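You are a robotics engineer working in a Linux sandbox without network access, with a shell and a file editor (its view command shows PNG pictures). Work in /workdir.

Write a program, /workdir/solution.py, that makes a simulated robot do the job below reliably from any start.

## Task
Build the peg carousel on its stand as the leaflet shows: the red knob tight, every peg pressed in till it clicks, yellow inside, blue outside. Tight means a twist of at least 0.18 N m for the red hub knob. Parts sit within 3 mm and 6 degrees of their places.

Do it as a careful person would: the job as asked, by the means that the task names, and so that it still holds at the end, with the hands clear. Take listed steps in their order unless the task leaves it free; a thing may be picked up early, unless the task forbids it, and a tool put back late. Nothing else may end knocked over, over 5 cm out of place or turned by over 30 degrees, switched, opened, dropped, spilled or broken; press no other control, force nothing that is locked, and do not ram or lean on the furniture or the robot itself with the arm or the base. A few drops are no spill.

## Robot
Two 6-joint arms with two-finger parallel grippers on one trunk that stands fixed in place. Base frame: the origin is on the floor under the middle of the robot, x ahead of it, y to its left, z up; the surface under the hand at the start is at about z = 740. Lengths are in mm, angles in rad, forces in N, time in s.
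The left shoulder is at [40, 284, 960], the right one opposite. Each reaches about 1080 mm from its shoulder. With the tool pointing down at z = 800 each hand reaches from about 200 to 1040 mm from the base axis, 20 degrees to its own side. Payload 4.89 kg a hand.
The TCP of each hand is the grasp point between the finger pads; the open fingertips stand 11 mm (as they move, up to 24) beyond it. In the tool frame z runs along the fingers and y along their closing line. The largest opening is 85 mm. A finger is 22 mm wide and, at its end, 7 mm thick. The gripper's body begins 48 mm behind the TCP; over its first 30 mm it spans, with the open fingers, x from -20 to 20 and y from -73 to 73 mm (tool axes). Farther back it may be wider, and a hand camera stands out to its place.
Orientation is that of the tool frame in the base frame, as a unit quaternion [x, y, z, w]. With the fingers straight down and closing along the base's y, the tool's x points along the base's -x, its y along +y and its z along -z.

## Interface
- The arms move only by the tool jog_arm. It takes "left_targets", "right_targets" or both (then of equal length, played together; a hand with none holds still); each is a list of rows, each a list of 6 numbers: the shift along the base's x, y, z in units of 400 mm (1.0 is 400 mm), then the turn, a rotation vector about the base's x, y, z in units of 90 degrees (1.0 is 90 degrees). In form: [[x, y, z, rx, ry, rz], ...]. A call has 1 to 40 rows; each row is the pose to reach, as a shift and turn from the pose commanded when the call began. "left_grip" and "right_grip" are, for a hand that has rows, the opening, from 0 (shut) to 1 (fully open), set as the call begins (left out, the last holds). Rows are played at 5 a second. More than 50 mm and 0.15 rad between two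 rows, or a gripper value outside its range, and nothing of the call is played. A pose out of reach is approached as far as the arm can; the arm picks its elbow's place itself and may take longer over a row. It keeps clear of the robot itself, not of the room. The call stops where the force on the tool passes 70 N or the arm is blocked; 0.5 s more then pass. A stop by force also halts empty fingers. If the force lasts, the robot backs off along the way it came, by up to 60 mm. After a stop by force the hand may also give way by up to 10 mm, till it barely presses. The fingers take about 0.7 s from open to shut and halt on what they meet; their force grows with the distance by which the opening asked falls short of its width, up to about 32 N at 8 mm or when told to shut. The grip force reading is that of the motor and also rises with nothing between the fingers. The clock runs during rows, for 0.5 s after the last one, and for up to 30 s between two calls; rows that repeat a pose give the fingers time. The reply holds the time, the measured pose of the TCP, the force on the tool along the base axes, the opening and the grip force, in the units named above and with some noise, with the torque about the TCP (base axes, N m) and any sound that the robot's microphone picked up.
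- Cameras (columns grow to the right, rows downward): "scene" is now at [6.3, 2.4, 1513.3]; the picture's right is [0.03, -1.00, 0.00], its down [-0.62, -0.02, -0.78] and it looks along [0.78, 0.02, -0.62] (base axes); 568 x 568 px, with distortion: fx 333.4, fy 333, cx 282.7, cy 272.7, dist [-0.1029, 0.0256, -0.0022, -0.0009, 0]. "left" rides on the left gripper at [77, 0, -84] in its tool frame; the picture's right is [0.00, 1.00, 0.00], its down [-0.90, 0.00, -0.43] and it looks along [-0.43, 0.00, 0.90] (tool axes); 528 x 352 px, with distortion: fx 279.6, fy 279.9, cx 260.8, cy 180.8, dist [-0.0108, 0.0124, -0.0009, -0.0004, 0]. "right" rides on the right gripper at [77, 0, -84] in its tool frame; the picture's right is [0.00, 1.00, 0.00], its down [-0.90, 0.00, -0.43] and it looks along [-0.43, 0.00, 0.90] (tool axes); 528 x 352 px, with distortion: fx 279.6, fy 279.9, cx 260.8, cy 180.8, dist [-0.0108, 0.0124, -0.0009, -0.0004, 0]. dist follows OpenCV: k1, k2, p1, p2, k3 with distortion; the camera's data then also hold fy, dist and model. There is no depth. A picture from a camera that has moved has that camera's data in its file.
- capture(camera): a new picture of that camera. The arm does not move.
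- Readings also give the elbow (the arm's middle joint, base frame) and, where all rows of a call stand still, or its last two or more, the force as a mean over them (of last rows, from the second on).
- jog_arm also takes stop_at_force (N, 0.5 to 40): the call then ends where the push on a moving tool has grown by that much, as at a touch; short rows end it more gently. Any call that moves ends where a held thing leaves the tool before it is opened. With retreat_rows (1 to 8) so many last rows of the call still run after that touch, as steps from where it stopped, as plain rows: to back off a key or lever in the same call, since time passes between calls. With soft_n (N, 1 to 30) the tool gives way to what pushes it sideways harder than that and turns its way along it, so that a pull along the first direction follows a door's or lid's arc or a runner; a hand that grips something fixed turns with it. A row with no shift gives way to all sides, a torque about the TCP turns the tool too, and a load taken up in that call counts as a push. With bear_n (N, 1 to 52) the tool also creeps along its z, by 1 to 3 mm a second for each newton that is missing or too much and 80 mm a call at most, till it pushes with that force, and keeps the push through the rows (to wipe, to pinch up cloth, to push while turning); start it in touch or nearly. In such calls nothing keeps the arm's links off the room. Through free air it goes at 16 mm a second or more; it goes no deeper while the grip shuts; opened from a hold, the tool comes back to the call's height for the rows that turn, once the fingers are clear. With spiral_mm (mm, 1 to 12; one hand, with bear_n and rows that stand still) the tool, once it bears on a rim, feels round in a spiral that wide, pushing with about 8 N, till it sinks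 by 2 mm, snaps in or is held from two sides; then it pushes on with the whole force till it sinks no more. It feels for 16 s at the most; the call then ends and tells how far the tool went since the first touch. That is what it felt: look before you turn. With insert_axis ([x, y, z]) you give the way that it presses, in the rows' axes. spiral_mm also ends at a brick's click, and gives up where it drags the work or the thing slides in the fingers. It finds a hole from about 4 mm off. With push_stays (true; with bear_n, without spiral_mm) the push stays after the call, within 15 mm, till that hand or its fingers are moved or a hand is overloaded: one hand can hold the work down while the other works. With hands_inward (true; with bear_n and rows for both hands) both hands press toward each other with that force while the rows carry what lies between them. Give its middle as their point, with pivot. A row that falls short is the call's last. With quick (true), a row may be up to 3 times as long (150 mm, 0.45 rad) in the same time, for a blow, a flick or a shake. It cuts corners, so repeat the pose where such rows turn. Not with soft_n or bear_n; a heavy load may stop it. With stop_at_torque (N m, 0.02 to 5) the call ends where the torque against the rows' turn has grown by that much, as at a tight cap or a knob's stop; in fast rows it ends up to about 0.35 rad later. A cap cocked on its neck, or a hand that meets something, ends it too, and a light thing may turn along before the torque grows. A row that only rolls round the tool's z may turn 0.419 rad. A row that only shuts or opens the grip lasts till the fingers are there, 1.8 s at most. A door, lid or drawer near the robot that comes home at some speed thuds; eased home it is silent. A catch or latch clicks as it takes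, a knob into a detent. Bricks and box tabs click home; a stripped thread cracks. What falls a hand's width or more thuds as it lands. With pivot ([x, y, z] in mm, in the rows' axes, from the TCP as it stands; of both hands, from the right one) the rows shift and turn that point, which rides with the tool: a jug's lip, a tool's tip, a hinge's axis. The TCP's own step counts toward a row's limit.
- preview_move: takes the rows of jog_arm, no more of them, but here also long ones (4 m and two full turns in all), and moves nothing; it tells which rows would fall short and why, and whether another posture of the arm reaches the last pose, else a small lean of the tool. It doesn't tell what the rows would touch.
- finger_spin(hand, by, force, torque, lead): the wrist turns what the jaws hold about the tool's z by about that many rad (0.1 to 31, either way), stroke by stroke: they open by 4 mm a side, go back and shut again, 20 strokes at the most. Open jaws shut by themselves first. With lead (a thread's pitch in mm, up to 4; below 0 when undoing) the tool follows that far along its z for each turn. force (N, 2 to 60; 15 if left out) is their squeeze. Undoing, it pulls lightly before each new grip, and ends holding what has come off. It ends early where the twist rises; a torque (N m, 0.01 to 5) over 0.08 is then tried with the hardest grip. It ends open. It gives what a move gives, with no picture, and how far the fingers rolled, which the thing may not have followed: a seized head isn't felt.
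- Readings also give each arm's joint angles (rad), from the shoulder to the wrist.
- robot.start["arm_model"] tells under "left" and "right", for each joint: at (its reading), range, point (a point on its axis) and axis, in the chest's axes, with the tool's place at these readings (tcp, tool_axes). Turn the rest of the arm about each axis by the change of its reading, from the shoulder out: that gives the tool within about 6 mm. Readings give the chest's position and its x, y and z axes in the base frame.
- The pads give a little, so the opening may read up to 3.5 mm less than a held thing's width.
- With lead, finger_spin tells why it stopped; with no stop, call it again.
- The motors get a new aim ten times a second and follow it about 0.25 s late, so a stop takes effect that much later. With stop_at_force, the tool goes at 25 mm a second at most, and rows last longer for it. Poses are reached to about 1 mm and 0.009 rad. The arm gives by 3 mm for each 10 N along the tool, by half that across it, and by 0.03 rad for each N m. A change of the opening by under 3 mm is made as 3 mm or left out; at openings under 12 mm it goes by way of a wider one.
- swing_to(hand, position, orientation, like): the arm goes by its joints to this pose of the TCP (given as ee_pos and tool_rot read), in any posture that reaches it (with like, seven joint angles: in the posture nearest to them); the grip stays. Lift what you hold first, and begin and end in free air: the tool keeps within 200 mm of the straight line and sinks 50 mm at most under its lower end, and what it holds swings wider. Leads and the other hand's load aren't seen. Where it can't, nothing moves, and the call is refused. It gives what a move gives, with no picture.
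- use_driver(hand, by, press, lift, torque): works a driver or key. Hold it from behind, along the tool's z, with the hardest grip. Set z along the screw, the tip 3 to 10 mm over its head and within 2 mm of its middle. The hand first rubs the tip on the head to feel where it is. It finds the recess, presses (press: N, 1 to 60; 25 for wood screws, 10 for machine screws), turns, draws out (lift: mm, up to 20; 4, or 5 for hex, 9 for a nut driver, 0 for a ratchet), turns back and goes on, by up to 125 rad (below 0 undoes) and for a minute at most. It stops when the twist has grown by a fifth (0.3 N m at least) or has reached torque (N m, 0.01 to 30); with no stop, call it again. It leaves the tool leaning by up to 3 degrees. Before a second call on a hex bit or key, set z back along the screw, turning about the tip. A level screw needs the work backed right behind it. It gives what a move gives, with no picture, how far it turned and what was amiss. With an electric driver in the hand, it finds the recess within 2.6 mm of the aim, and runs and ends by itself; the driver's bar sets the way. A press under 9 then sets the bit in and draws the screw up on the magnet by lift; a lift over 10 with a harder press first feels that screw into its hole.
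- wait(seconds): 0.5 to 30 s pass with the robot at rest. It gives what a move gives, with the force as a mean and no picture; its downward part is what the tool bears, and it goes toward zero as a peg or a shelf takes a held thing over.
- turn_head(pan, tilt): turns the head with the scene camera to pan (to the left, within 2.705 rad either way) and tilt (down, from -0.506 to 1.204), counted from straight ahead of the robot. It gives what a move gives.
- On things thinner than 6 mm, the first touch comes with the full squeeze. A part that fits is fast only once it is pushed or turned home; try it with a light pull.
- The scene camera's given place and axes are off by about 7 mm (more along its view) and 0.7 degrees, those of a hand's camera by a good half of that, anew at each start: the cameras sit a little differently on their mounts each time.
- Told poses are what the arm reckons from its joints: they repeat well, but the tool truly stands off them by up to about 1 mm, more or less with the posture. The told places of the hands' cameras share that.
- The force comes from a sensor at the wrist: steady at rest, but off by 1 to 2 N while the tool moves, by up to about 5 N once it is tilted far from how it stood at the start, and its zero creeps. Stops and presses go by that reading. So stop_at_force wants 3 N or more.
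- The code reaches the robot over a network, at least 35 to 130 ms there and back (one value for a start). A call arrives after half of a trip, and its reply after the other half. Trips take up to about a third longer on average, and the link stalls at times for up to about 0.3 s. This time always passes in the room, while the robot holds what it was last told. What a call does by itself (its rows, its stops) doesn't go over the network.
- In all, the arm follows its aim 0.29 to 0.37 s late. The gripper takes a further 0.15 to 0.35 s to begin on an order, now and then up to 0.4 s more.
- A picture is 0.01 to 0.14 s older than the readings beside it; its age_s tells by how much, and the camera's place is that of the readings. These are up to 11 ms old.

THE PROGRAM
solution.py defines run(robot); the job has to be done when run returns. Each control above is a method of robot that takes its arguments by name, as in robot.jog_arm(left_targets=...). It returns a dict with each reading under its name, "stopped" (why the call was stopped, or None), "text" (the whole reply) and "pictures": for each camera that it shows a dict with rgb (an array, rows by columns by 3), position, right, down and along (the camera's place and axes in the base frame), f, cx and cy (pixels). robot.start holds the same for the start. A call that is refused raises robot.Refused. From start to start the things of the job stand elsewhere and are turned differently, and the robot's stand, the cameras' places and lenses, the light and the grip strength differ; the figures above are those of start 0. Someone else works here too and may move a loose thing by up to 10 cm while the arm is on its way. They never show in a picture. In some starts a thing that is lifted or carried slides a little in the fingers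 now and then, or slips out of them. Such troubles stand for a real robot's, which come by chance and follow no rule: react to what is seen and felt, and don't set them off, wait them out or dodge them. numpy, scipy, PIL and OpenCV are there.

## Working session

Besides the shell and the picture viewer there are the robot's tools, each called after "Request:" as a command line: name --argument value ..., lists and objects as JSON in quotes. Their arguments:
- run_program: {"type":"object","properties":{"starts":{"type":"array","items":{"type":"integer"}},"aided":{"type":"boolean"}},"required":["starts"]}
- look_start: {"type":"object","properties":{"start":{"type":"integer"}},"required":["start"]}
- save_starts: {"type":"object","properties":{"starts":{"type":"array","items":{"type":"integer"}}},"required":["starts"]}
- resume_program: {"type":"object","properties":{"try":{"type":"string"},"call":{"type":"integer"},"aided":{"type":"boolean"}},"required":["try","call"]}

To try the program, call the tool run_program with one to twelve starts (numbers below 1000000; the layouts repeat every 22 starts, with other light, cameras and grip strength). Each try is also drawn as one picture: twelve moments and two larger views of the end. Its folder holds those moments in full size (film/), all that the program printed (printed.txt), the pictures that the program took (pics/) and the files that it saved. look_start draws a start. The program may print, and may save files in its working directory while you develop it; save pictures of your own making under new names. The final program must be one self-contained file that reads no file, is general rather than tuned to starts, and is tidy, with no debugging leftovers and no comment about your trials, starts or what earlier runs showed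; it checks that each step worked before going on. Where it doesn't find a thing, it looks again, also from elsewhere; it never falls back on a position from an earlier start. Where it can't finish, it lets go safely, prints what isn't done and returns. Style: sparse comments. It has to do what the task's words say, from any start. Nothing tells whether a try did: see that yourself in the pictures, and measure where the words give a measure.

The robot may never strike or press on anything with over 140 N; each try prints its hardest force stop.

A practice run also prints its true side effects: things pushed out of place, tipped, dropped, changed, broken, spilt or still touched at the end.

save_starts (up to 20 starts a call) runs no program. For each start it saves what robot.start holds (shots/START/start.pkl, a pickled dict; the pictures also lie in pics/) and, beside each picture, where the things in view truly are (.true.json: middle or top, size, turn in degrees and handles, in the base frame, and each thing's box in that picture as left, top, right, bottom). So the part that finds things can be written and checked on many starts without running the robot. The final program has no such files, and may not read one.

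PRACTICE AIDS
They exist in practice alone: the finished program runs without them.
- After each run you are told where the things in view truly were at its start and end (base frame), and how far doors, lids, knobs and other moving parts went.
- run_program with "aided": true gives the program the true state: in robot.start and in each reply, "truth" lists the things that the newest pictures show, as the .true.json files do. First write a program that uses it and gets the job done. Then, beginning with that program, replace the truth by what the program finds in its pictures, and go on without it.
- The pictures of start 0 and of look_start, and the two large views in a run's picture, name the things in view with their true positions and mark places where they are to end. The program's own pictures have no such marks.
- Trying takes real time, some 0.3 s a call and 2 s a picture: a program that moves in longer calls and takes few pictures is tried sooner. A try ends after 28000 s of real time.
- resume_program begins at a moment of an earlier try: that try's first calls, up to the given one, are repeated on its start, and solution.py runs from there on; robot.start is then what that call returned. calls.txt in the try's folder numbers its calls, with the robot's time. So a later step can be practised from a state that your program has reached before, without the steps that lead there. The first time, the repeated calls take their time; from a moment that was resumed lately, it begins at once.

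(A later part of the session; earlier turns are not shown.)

Request:
run_program --starts '[0]' --aided true

```text
start 0: the program ran to its end; ended at 25 s after 28 calls; force stops 0; side effects: none; picture: runs/003_start0/film.png
truly, at the start (base frame, mm): carousel arm middle [642.0, 236.0, 748.0], turned -109.0 degrees; carousel arm middle [736.0, 263.0, 748.0], turned -76.0 degrees; carousel arm middle [813.0, 345.0, 748.0], turned -92.0 degrees; carousel arm middle [861.0, 313.0, 748.0], turned -86.0 degrees; carousel arm middle [897.0, 328.0, 748.0], turned -89.0 degrees; carousel arm middle [945.0, 283.0, 748.0], turned -84.0 degrees; locking disc middle [1083.0, -162.0, 748.0], turned -100.0 degrees; red hub knob middle [973.0, -270.0, 749.0], turned -81.0 degrees; yellow swivel peg middle [677.0, -250.0, 784.0], turned -78.0 degrees; yellow swivel peg middle [768.0, -390.0, 784.0], turned -78.0 degrees; yellow swivel peg middle [805.0, -276.0, 784.0], turned -78.0 degrees; yellow swivel peg middle [698.0, -352.0, 784.0], turned -78.0 degrees; yellow swivel peg middle [736.0, -238.0, 784.0], turned -78.0 degrees; yellow swivel peg middle [826.0, -378.0, 784.0], turned -78.0 degrees; blue swivel peg middle [746.0, -288.0, 784.0], turned -78.0 degrees; blue swivel peg middle [688.0, -301.0, 784.0], turned -78.0 degrees
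truly, at the end (base frame, mm): carousel arm middle [642.0, 236.0, 748.0], turned -109.0 degrees; carousel arm middle [798.0, 245.0, 748.0], turned -78.0 degrees; carousel arm middle [813.0, 345.0, 748.0], turned -92.0 degrees; carousel arm middle [861.0, 313.0, 748.0], turned -86.0 degrees; carousel arm middle [897.0, 328.0, 748.0], turned -89.0 degrees; carousel arm middle [945.0, 283.0, 748.0], turned -84.0 degrees; locking disc middle [1083.0, -162.0, 748.0], turned -100.0 degrees; red hub knob middle [973.0, -270.0, 749.0], turned -81.0 degrees; yellow swivel peg middle [805.0, -276.0, 784.0], turned -78.0 degrees; yellow swivel peg middle [736.0, -238.0, 784.0], turned -78.0 degrees; blue swivel peg middle [794.0, -225.0, 784.0], turned -78.0 degrees; carousel hub middle [828.0, 34.0, 814.0], turned -89.0 degrees; carousel leaflet middle [1125.0, 149.0, 873.0], turned -85.0 degrees; peg block middle [752.0, -314.0, 748.0], turned -78.0 degrees
tre': [826.0, -378.0, 784.0], 'size': [17.0, 13.0, 76.0], 'yaw': -78.0, 'tilt': 0, 'foot_top_z': [746.0, 822.0]}, {'name': 'blue swivel peg', 'centre': [746.0, -288.0, 784.0], 'size': [17.0, 13.0, 76.0], 'yaw': -78.0, 'tilt': 0, 'foot_top_z': [746.0, 822.0]}, {'name': 'blue swivel peg', 'centre': [688.0, -301.0, 784.0], 'size': [17.0, 13.0, 76.0], 'yaw': -78.0, 'tilt': 0, 'foot_top_z': [746.0, 822.0]}]
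t: 2.4
left_ee_pos: [799.5, 109.8, 1040.6]
left_tool_rot: [0.0, 0.969, 0.002, 0.247]
left_wrist_force: [0.3, -1.1, 0.4]
left_torque: [0.14, 0.02, 0.02]
left_opening: 85.3
left_grasp_force: 0.0
left_joint angles: [0.269, 0.546, 0.0, 1.325, 2.356, 1.703, 0.236]
left_elbow: [271.0, 354.1, 1323.0]
right_ee_pos: [645.7, -270.1, 1076.2]
right_tool_rot: [0.0, 1.0, 0.0, 0.0]
right_wrist_force: [-0.4, -0.5, 0.1]
right_torque: [0.07, -0.07, 0.0]
right_opening: 85.3
right_grasp_force: 0.0
right_joint angles: [0.028, 0.241, 0.0, 1.47, 1.71, 1.571, 0.026]
right_elbow: [160.9, -410.1, 1373.1]
left joints allow a turn about the tool's z of: [3.142, -2.793]
chest position: [0.1, -0.2, 960.2]
chest axes: [[1.0, -0.0001, 0.0], [0.0001, 1.0, 0.0001], [0.0, -0.0001, 1.0]]
head pan, tilt: [0.026, 0.674] dict_keys(['stopped', 'text', 't', 'left_ee_pos', 'left_tool_rot', 'left_wrist_force', 'left_torque', 'left_opening', 'left_grasp_force', 'left_joint angles', 'left_elbow', 'right_ee_pos', 'right_tool_rot', 'right_wrist_force', 'right_torque', 'right_opening', 'right_grasp_force', 'right_joint angles', 'right_elbow', "left joints allow a turn about the tool's z of", 'chest position', 'chest axes', 'head pan, tilt', 'truth', 'pictures']) dict_keys([])
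go left [990  10 960] -> [988.6  35.  959.3] None
t: 25.0
left_ee_pos: [600.4, 263.4, 1000.8]
left_tool_rot: [0.0, 1.0, -0.002, -0.001]
left_wrist_force: [0.3, 0.8, -0.6]
left_torque: [-0.13, 0.05, 0.0]
left_opening: 85.3
left_grasp_force: 0.0
left_joint angles: [0.04, 0.187, 0.0, 1.735, 1.92, 1.567, 0.04]
left_elbow: [138.0, 409.8, 1378.0]
right_ee_pos: [1050.0, -169.8, 819.8]
right_tool_rot: [0.0, 0.939, 0.001, 0.344]
right_wrist_force: [0.2, -1.1, -0.7]
right_torque: [0.12, -0.08, 0.16]
right_opening: 85.3
right_grasp_force: 0.1
right_joint angles: [0.136, 1.319, 0.0, 0.576, 2.592, 1.656, 0.105]
right_elbow: [466.9, -357.0, 1065.9]
right joints allow a turn about the tool's z of: [2.967, -3.142]
chest position: [0.1, -0.1, 960.2]
chest axes: [[1.0, 0.0001, 0.0], [-0.0001, 1.0, 0.0], [0.0, 0.0, 1.0]]
head pan, tilt: [0.026, 0.674]
```

```bash
cd /workdir; ls -R runs/003_start0 | head -80; cat > dev/show.py <<'EOF'
import sys,pickle,cv2,numpy as np
def load(f):
    if f.endswith('.pkl'): return pickle.load(open(f,'rb'))['pic']['rgb'][...,::-1]
    return cv2.imread(f)
out,scale,cols=sys.argv[1],float(sys.argv[2]),int(sys.argv[3])
ims=[cv2.resize(load(f)[::-1,::-1] if 'ROT' in out else load(f),None,fx=scale,fy=scale,interpolation=cv2.INTER_CUBIC) for f in sys.argv[4:]]
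while len(ims)%cols: ims.append(ims[0]*0)
cv2.imwrite(out,np.vstack([np.hstack(ims[i:i+cols]) for i in range(0,len(ims),cols)]))
EOF
D=runs/003_start0; python3 dev/show.py /tmp/ROT1.png 1.8 2 $D/a1.pkl $D/a2.pkl $D/a3.pkl $D/a4.pkl;  python3 dev/show.py /tmp/ROT2.png 1.8 2 $D/a5.pkl $D/a6.pkl $D/a7.pkl $D/a9.pkl; python3 dev/show.py /tmp/ROT3.png 1.8 2 $D/b1.pkl $D/b2.pkl $D/b3.pkl $D/b4.pkl
```

```text
runs/003_start0:
a1.pkl
a2.pkl
a3.pkl
a4.pkl
a5.pkl
a6.pkl
a7.pkl
a8.pkl
a9.pkl
b1.pkl
b2.pkl
b3.pkl
b4.pkl
calls.txt
film
film.png
pics
printed.txt
solution.py

runs/003_start0/film:
00_0s.png
01_0s.png
02_5s.png
03_5s.png
04_11s.png
05_11s.png
06_16s.png
07_16s.png
08_22s.png
09_22s.png
10_25s.png
11_25s.png

runs/003_start0/pics:
000_left.json
000_left.png
000_right.json
000_right.png
000_scene.json
000_scene.png
002_left.json
002_left.png
004_left.json
004_left.png
007_left.json
007_left.png
009_left.json
009_left.png
011_left.json
011_left.png
013_left.json
013_left.png
016_left.json
016_left.png
018_left.json
018_left.png
020_left.json
020_left.png
024_right.json
024_right.png
026_right.json
026_right.png
030_right.json
030_right.png
032_right.json
032_right.png
```

View /tmp/ROT1.png

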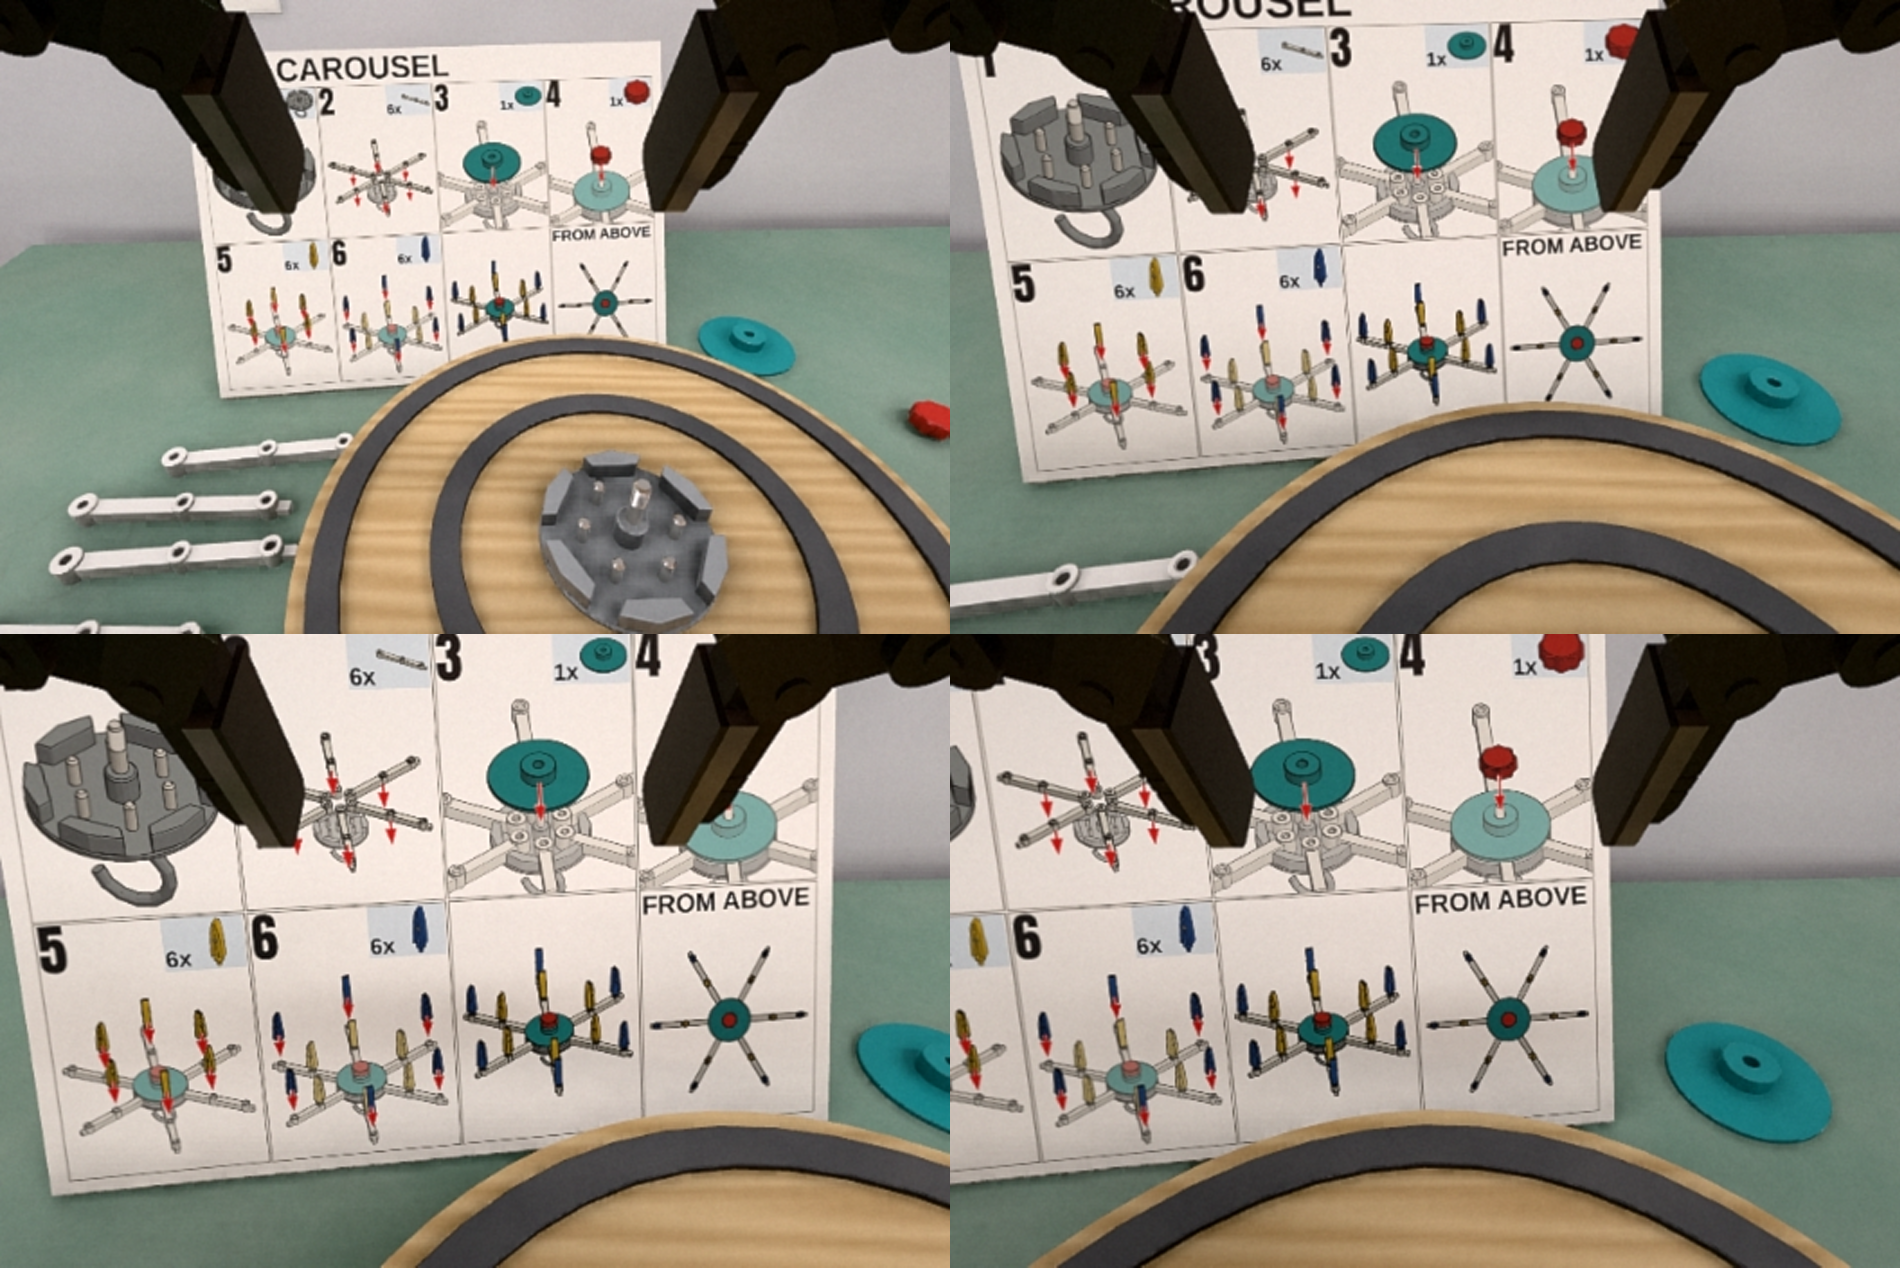

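View /tmp/ROT2.png

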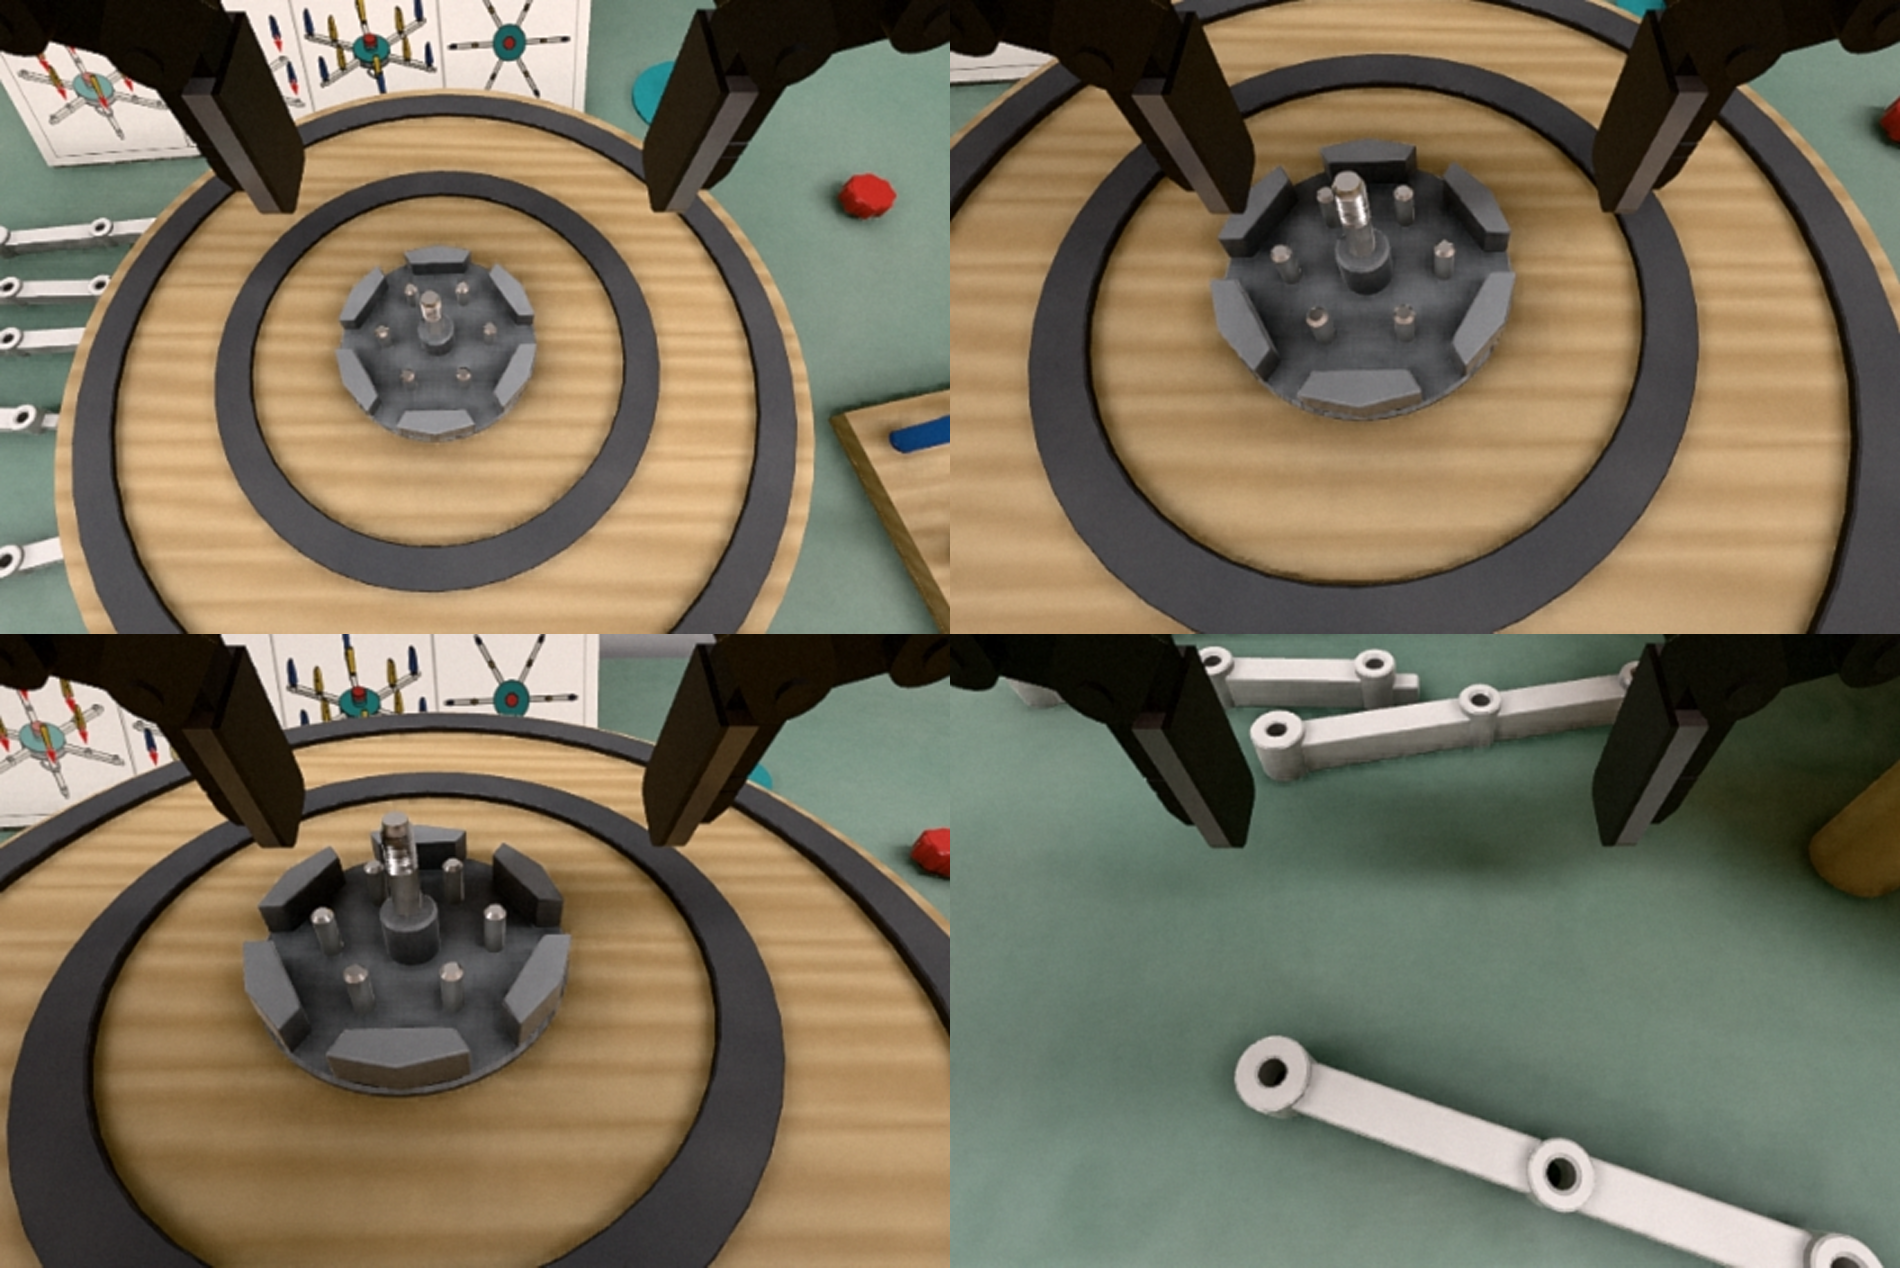

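View /tmp/ROT3.png

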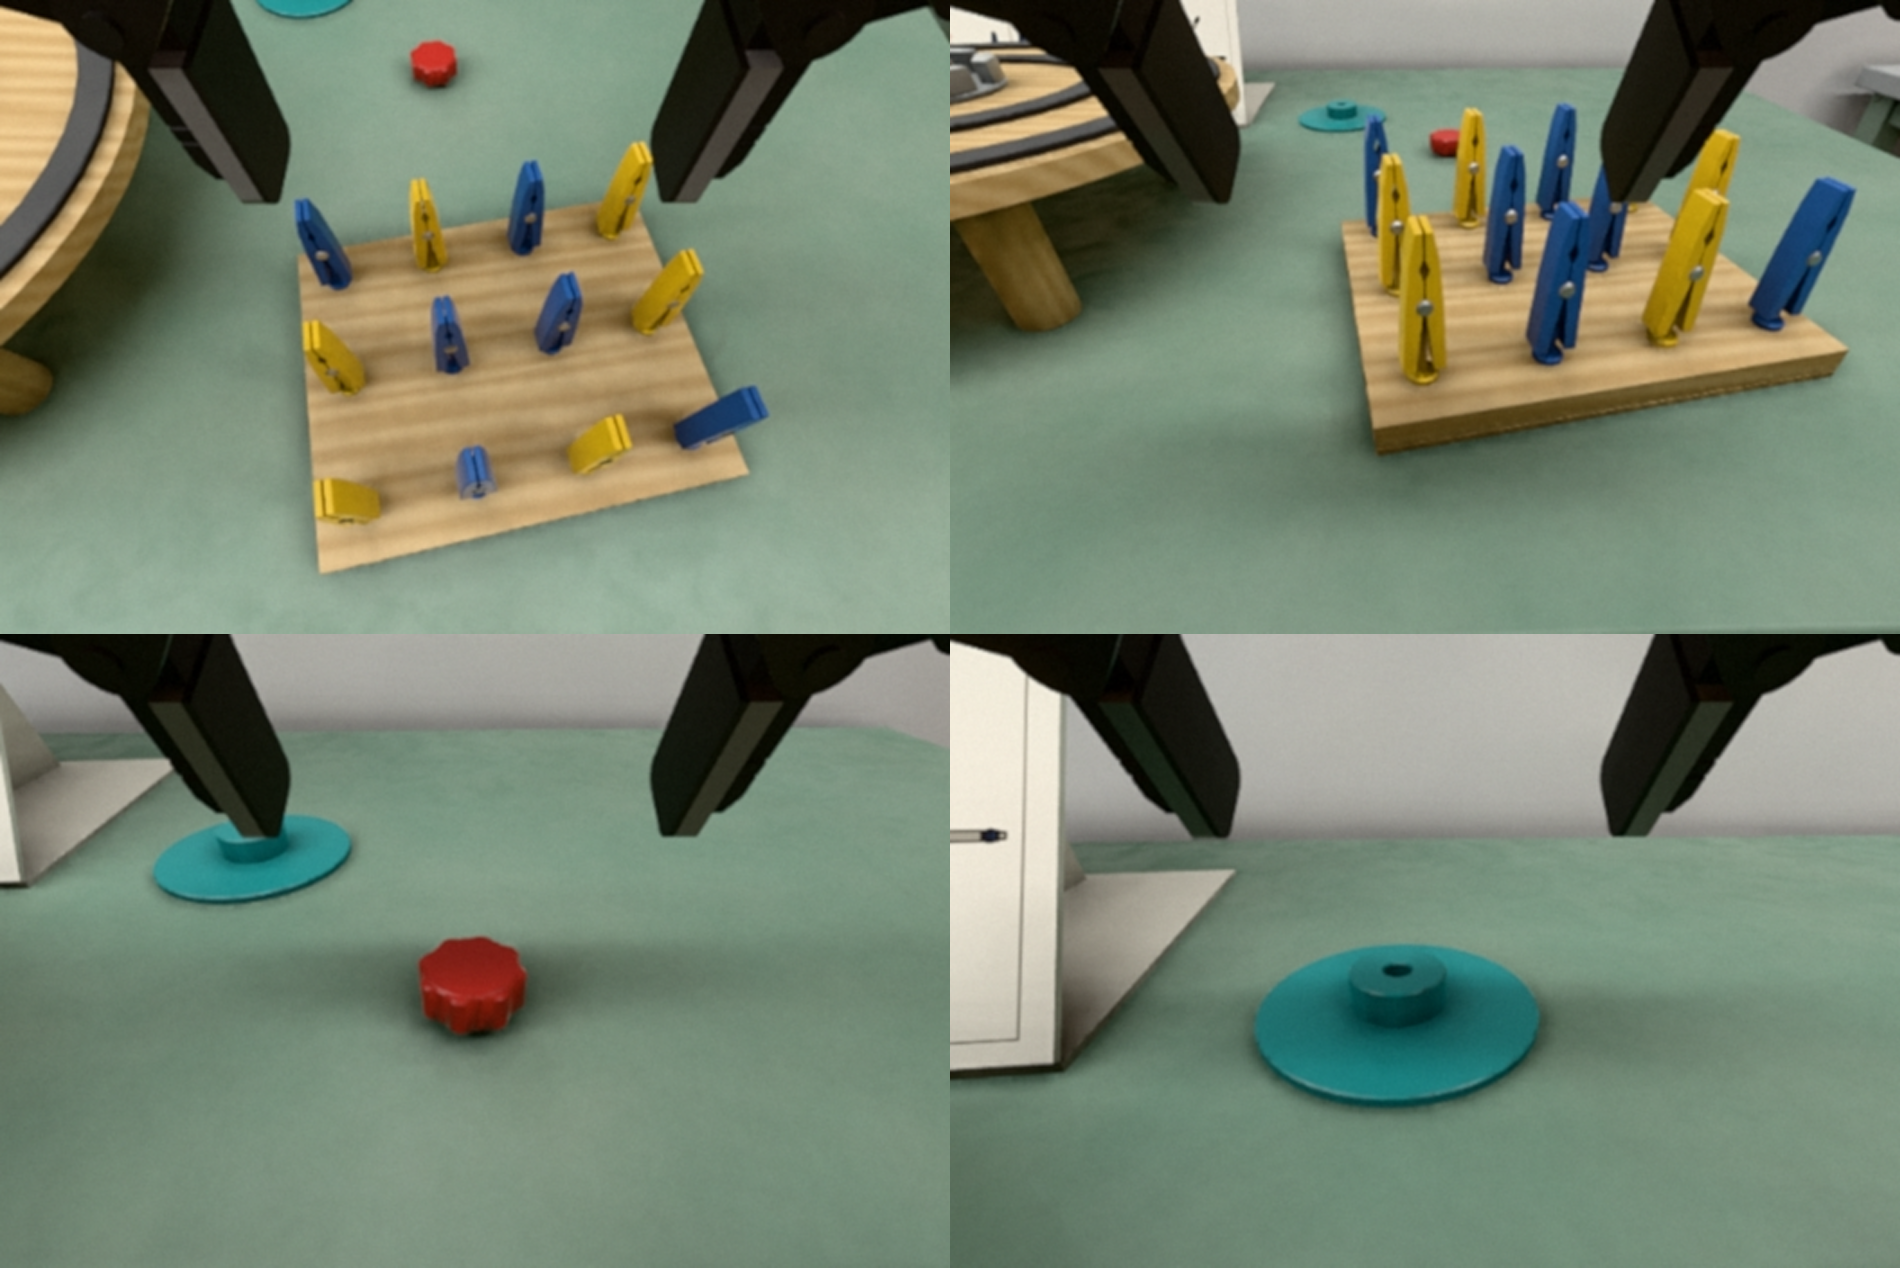

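```bash
cd /workdir; python3 -c "
import pickle,glob
seen=set()
for f in sorted(glob.glob('runs/003_start0/*.pkl')):
    d=pickle.load(open(f,'rb'))
    for t in d['r']['truth']:
        k=(t['name'],tuple(t['centre']))
        if k not in seen: seen.add(k); print(f[-6:],t)
"; cat runs/003_start0/calls.txt | cut -c1-150 | head -40
```

```text
a1.pkl {'name': 'carousel arm', 'centre': [642.0, 236.0, 748.0], 'size': [156.0, 17.0, 16.0], 'yaw': -109.0, 'tilt': 0, 'foot_top_z': [740.0, 756.0]}
a1.pkl {'name': 'carousel arm', 'centre': [736.0, 263.0, 748.0], 'size': [156.0, 17.0, 16.0], 'yaw': -76.0, 'tilt': 0, 'foot_top_z': [740.0, 756.0]}
a1.pkl {'name': 'carousel arm', 'centre': [813.0, 345.0, 748.0], 'size': [156.0, 17.0, 16.0], 'yaw': -92.0, 'tilt': 0, 'foot_top_z': [740.0, 756.0]}
a1.pkl {'name': 'carousel arm', 'centre': [861.0, 313.0, 748.0], 'size': [156.0, 17.0, 16.0], 'yaw': -86.0, 'tilt': 0, 'foot_top_z': [740.0, 756.0]}
a1.pkl {'name': 'carousel arm', 'centre': [897.0, 328.0, 748.0], 'size': [156.0, 17.0, 16.0], 'yaw': -89.0, 'tilt': 0, 'foot_top_z': [740.0, 756.0]}
a1.pkl {'name': 'carousel arm', 'centre': [945.0, 283.0, 748.0], 'size': [156.0, 17.0, 16.0], 'yaw': -84.0, 'tilt': 0, 'foot_top_z': [740.0, 756.0]}
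a1.pkl {'name': 'locking disc', 'centre': [1083.0, -162.0, 748.0], 'size': [92.0, 92.0, 16.0], 'yaw': -100.0, 'tilt': 0, 'foot_top_z': [740.0, 756.0]}
a1.pkl {'name': 'red hub knob', 'centre': [973.0, -270.0, 749.0], 'size': [33.0, 33.0, 18.0], 'yaw': -81.0, 'tilt': 0, 'foot_top_z': [740.0, 758.0]}
a1.pkl {'name': 'yellow swivel peg', 'centre': [677.0, -250.0, 784.0], 'size': [17.0, 13.0, 76.0], 'yaw': -78.0, 'tilt': 0, 'foot_top_z': [746.0, 822.0]}
a1.pkl {'name': 'yellow swivel peg', 'centre': [768.0, -390.0, 784.0], 'size': [17.0, 13.0, 76.0], 'yaw': -78.0, 'tilt': 0, 'foot_top_z': [746.0, 822.0]}
a1.pkl {'name': 'yellow swivel peg', 'centre': [805.0, -276.0, 784.0], 'size': [17.0, 13.0, 76.0], 'yaw': -78.0, 'tilt': 0, 'foot_top_z': [746.0, 822.0]}
a1.pkl {'name': 'yellow swivel peg', 'centre': [698.0, -352.0, 784.0], 'size': [17.0, 13.0, 76.0], 'yaw': -78.0, 'tilt': 0, 'foot_top_z': [746.0, 822.0]}
a1.pkl {'name': 'yellow swivel peg', 'centre': [736.0, -238.0, 784.0], 'size': [17.0, 13.0, 76.0], 'yaw': -78.0, 'tilt': 0, 'foot_top_z': [746.0, 822.0]}
a1.pkl {'name': 'yellow swivel peg', 'centre': [826.0, -378.0, 784.0], 'size': [17.0, 13.0, 76.0], 'yaw': -78.0, 'tilt': 0, 'foot_top_z': [746.0, 822.0]}
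a1.pkl {'name': 'blue swivel peg', 'centre': [746.0, -288.0, 784.0], 'size': [17.0, 13.0, 76.0], 'yaw': -78.0, 'tilt': 0, 'foot_top_z': [746.0, 822.0]}
a1.pkl {'name': 'blue swivel peg', 'centre': [688.0, -301.0, 784.0], 'size': [17.0, 13.0, 76.0], 'yaw': -78.0, 'tilt': 0, 'foot_top_z': [746.0, 822.0]}
a9.pkl {'name': 'carousel arm', 'centre': [793.0, 246.0, 748.0], 'size': [156.0, 17.0, 16.0], 'yaw': -78.0, 'tilt': 0, 'foot_top_z': [740.0, 756.0]}
b1.pkl {'name': 'carousel arm', 'centre': [798.0, 245.0, 748.0], 'size': [156.0, 17.0, 16.0], 'yaw': -78.0, 'tilt': 0, 'foot_top_z': [740.0, 756.0]}
1 2.4 s jog_arm
2 2.4 s capture
3 4.0 s jog_arm
4 4.0 s capture
5 5.2 s jog_arm
6 5.2 s capture
7 6.7 s jog_arm
8 6.8 s capture
9 8.4 s jog_arm
10 8.4 s capture
11 9.6 s jog_arm
12 9.6 s capture
13 11.0 s jog_arm
14 11.0 s capture
15 13.0 s jog_arm
16 13.0 s capture
17 14.4 s jog_arm
18 14.4 s capture
19 16.4 s jog_arm
20 18.1 s jog_arm
21 18.2 s capture
22 19.8 s jog_arm
23 19.8 s capture
24 21.6 s jog_arm
25 23.3 s jog_arm
26 23.4 s capture
27 25.0 s jog_arm
28 25.1 s capture
```

View /workdir/runs/003_start0/film.png

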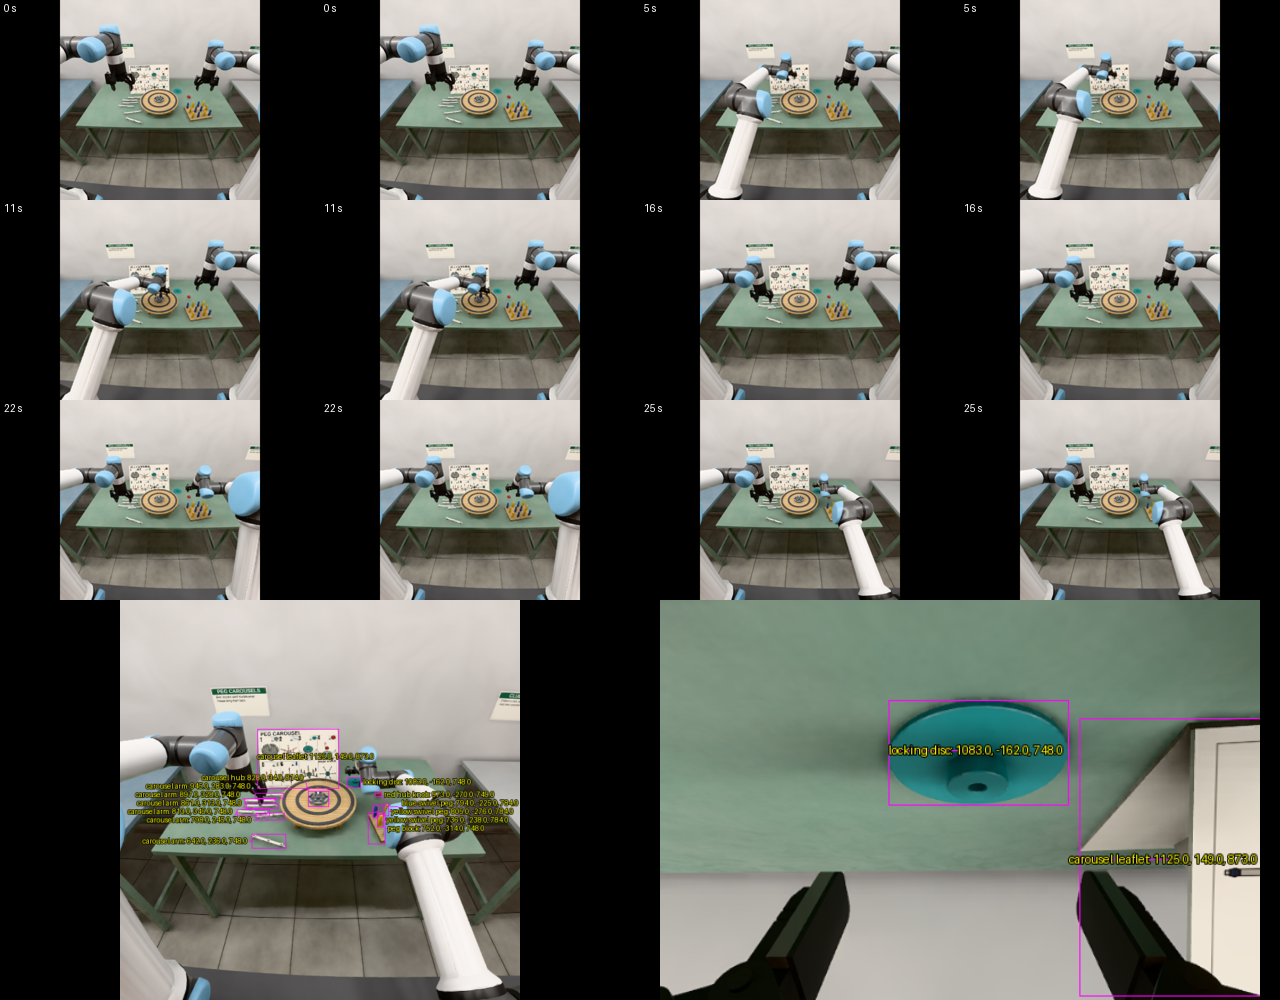

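```bash
cd /workdir; cat > dev/kin.py <<'EOF'
import numpy as np
from scipy.spatial.transform import Rotation as Rot
DOWN = np.diag([-1.0, 1.0, -1.0])
def rz(a): return Rot.from_rotvec([0,0,a]).as_matrix()
def rv(v): return Rot.from_rotvec(v).as_matrix()
def pose(yaw, lean=0.0): return rz(yaw)@rv([0,-lean,0])@DOWN
def wrap(a): return (a+np.pi)%(2*np.pi)-np.pi
def ik(side,p,R):
    s = 1.0 if side=='right' else -1.0
    M = np.diag([1,s,1.0]); p = M@np.asarray(p,float)-[60,-420,960]; R = M@R@M
    w = p-242*R[:,2]
    d = np.hypot(w[0],w[1])
    if d<200: return None
    q1 = np.arctan2(w[1],w[0])-np.arcsin(134/d)
    T = rz(-q1)@R; w = rz(-q1)@w; z=T[:,2]
    lean = np.arctan2(z[0],-z[2]); q5 = np.arccos(-z[1])
    a = np.array([np.cos(lean),0,np.sin(lean)])
    q6 = np.arctan2(-a@T[:,1]*-1, -a@T[:,0])
    r,h = w[0]-100*a[0], w[2]-100*a[2]
    c = (r*r+h*h-425**2-392**2)/(2*425*392)
    if c>1: return None
    q3 = np.arccos(max(c,-1)); q2 = np.arctan2(r,h)-np.arctan2(392*np.sin(q3),425+392*np.cos(q3))
    return np.array([q1,q2,q3,q2+q3+lean,q5,q6])
if __name__=='__main__':
    import pickle,glob
    np.set_printoptions(precision=3,suppress=True)
    for f in sorted(glob.glob('runs/003_start0/*.pkl')):
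        r=pickle.load(open(f,'rb'))['r']
        s='left' if '/a' in f else 'right'
        print(f[-6:], ik(s,r[s+'_ee_pos'],Rot.from_quat(r[s+'_tool_rot']).as_matrix()), np.array(r[s+'_joint angles'])[[0,1,3,4,5,6]])
EOF
python3 dev/kin.py
```

```text
Traceback (most recent call last):
  File "/workdir/dev/kin.py", line 30, in <module>
    print(f[-6:], ik(s,r[s+'_ee_pos'],Rot.from_quat(r[s+'_tool_rot']).as_matrix()), np.array(r[s+'_joint angles'])[[0,1,3,4,5,6]])
                       ~^^^^^^^^^^^^^
KeyError: 'left_ee_pos'
```

```bash
cd /workdir; python3 -c "
import pickle
d=pickle.load(open('runs/003_start0/a1.pkl','rb')); print({k:v for k,v in d['r'].items() if k!='truth'}); print({k:v for k,v in d['pic'].items() if k!='rgb'})
import sys; sys.path.insert(0,'dev')
from kin import *
np.set_printoptions(precision=3,suppress=True)
print(ik('left',[799.5, 109.8, 1040.6],Rot.from_quat([0.0, 0.969, 0.002, 0.247]).as_matrix()),[0.269, 0.546, 1.325, 2.356, 1.703, 0.236])
print(ik('right',[1050.0, -169.8, 819.8],Rot.from_quat([0.0, 0.939, 0.001, 0.344]).as_matrix()),[0.136, 1.319, 0.576, 2.592, 1.656, 0.105])
"
```

```text
{'stopped': None, 'text': 'taken', 'taken': ''}
{'position': array([ 691.8,  110.4, 1076.5]), 'right': array([-1.0e-04,  1.0e+00,  3.7e-03]), 'down': array([ 0.5853, -0.0029,  0.8108]), 'along': array([ 0.8109,  0.0023, -0.5853]), 'f': 279.6, 'cx': 260.8, 'cy': 180.8, 'fy': 279.9, 'dist': array([-0.0108,  0.0124, -0.0009, -0.0004,  0.    ]), 'model': 'radial', 'age_s': 0.107}
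[0.269 0.547 1.325 2.355 1.439 0.237] [0.269, 0.546, 1.325, 2.356, 1.703, 0.236]
[0.136 1.32  0.575 2.593 1.485 0.105] [0.136, 1.319, 0.576, 2.592, 1.656, 0.105]
```

```bash
cd /workdir; sed -i 's/q5 = np.arccos(-z\[1\])/q5 = np.arccos(z[1])/' dev/kin.py; python3 - <<'EOF'
k=open('dev/kin.py').read().split("if __name__")[0]
open('dev/base.py','w').write(k+'''
import cv2, pickle
np.set_printoptions(precision=2,suppress=True,linewidth=200)
CAM=np.array([77,0,-84.]); AX=np.array([-0.4305,0,0.9026])
class Hand:
    def __init__(s, robot, side):
        s.robot, s.side = robot, side
        s.take(robot.start)
    def take(s, r):
        s.r = r
        s.p = np.array(r[s.side+'_ee_pos'], float); s.R = Rot.from_quat(r[s.side+'_tool_rot']).as_matrix()
        s.f = np.array(r[s.side+'_wrist_force']); s.open=r[s.side+'_opening']
    def rows(s, p, R, step=45, astep=0.14):
        d = np.asarray(p,float)-s.p; w = Rot.from_matrix(R@s.R.T).as_rotvec()
        n = max(1,int(np.ceil(max(np.linalg.norm(d)/step, np.linalg.norm(w)/astep))))
        return [list(np.r_[d*k/n/400, w*k/n/(np.pi/2)]) for k in range(1,n+1)]
    def go(s, p, R=None, grip=None, step=45, hold=0, **kw):
        R = s.R if R is None else R
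        rows = s.rows(p,R,step); rows += [rows[-1]]*hold
        a = {s.side+'_targets': rows}
        if grip is not None: a[s.side+'_grip'] = grip/85
        r = s.robot.jog_arm(**a, **kw); s.take(r)
        if r['stopped'] or np.linalg.norm(s.p-p)>3 or kw:
            print('go', s.side, np.round(p,1), '->', s.p, s.f, r['stopped'])
        return r
    def grip(s,w,hold=0):
        r=s.go(s.p,grip=w,hold=hold); print('grip',w,s.open,r[s.side+'_grasp_force'],s.f); return r
    def look(s, name, cam=None):
        cam=cam or s.side
        r = s.robot.capture(camera=cam)
        pic = r['pictures'][cam]
        pickle.dump(dict(pic=pic, r={k:v for k,v in s.r.items() if k!='pictures'}, truth=r.get('truth')), open(name+'.pkl','wb'))
        return pic
    def view(s,name,t,dist,yaw,lean):
        R=pose(np.radians(yaw),np.radians(lean)); p=np.array(t,float)-R@(CAM+dist*AX)
        q=ik(s.side,p,R)
        if q is None or q[2]<0.2 or abs(q[5])>3: print('skip',name,p); return
        s.go(p,R,hold=1); s.look(name)
''')
EOF
cat > dev/e2.py <<'EOF'
def run(robot):
    L, R = Hand(robot,'left'), Hand(robot,'right')
    H=[828,34,820]
    views=[(300,0,0),(230,0,0),(230,0,25),(170,0,10),(230,45,0),(230,90,0),(260,130,-10),(230,60,10),(230,0,-10),(230,-45,0),(230,-90,0),(260,-130,-10),(230,-60,10),(190,-30,30),(380,0,10)]
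    for i,v in enumerate(views): L.view(f'L{i:02d}',H,*v)
    L.go([780,200,960],pose(0))
    A=[642,236,750]
    for i,v in enumerate([(200,0,0),(160,-19,-20),(170,-19,30),(170,-60,20),(170,-109,0),(170,30,20),(170,71,0)]): L.view(f'A{i:02d}',A,*v)
    L.go([600,350,1000],pose(0))
    for i,v in enumerate(views): R.view(f'R{i:02d}',H,*v)
    R.go([700,-200,960],pose(0))
    B=[752,-314,780]
    for i,v in enumerate([(300,0,0),(230,12,0),(230,12,25),(230,60,0),(230,102,0),(230,50,-20),(230,-40,0),(230,-78,0),(230,-78,25)]): R.view(f'B{i:02d}',B,*v)
    R.go([600,-250,960],pose(0))
    R.go([600,-100,1000],pose(0))
    # look at the right gripper with the left camera
    L.view('G0',[580,-100,1070],330,-90,55)
    R.grip(0); L.look('G1')
    R.go(R.p,pose(np.pi/2)); L.look('G2'); R.grip(85); L.look('G3')
    R.go(R.p,pose(0)); R.go(R.p,pose(-np.pi/2)); L.look('G4')
EOF
cat dev/base.py dev/e2.py > solution.py
```

```text
(no output)
```

Request:
run_program --starts '[0]'

```text
start 0: the program ran to its end; ended at 123 s after 98 calls; force stops 0; side effects: none; picture: runs/004_start0/film.png
truly, at the start (base frame, mm): carousel arm middle [642.0, 236.0, 748.0], turned -109.0 degrees; carousel arm middle [736.0, 263.0, 748.0], turned -76.0 degrees; carousel arm middle [813.0, 345.0, 748.0], turned -92.0 degrees; carousel arm middle [861.0, 313.0, 748.0], turned -86.0 degrees; carousel arm middle [897.0, 328.0, 748.0], turned -89.0 degrees; carousel arm middle [945.0, 283.0, 748.0], turned -84.0 degrees; locking disc middle [1083.0, -162.0, 748.0], turned -100.0 degrees; red hub knob middle [973.0, -270.0, 749.0], turned -81.0 degrees; yellow swivel peg middle [677.0, -250.0, 784.0], turned -78.0 degrees; yellow swivel peg middle [768.0, -390.0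, 784.0], turned -78.0 degrees; yellow swivel peg middle [805.0, -276.0, 784.0], turned -78.0 degrees; yellow swivel peg middle [698.0, -352.0, 784.0], turned -78.0 degrees; yellow swivel peg middle [736.0, -238.0, 784.0], turned -78.0 degrees; yellow swivel peg middle [826.0, -378.0, 784.0], turned -78.0 degrees; blue swivel peg middle [746.0, -288.0, 784.0], turned -78.0 degrees; blue swivel peg middle [688.0, -301.0, 784.0], turned -78.0 degrees
truly, at the end (base frame, mm): carousel arm middle [642.0, 236.0, 748.0], turned -109.0 degrees; carousel arm middle [736.0, 263.0, 748.0], turned -76.0 degrees; carousel arm middle [813.0, 345.0, 748.0], turned -92.0 degrees; carousel arm middle [861.0, 313.0, 748.0], turned -86.0 degrees; carousel arm middle [897.0, 328.0, 748.0], turned -89.0 degrees; carousel arm middle [945.0, 283.0, 748.0], turned -84.0 degrees; locking disc middle [1083.0, -162.0, 748.0], turned -100.0 degrees; red hub knob middle [973.0, -270.0, 749.0], turned -81.0 degrees; yellow swivel peg middle [677.0, -250.0, 784.0], turned -78.0 degrees; yellow swivel peg middle [768.0, -390.0, 784.0], turned -78.0 degrees; yellow swivel peg middle [805.0, -276.0, 784.0], turned -78.0 degrees; yellow swivel peg middle [698.0, -352.0, 784.0], turned -78.0 degrees; yellow swivel peg middle [736.0, -238.0, 784.0], turned -78.0 degrees; yellow swivel peg middle [826.0, -378.0, 784.0], turned -78.0 degrees; blue swivel peg middle [746.0, -288.0, 784.0], turned -78.0 degrees; blue swivel peg middle [688.0, -301.0, 784.0], turned -78.0 degrees
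skip L08 [827.78  34.   945.54]
skip R06 [833.29  27.69 974.45]
skip R08 [827.78  34.   945.54]
skip R10 [828.    56.02 943.6 ]
skip R12 [806.43  71.36 937.9 ]
grip 0 0.0 17.5 [ 0.   0.3 -0.6]
grip 85 85.3 0.1 [-0.8  0.  -0.1]
```

```bash
cd /workdir; D=runs/004_start0; python3 dev/show.py /tmp/ROT1.png 1.2 3 $D/G?.pkl $D/A0[0-6].pkl; python3 dev/show.py /tmp/ROT2.png 1.2 3 $D/B0[0-8].pkl $D/R03.pkl $D/R13.pkl $D/L13.pkl
```

```text
(no output)
```

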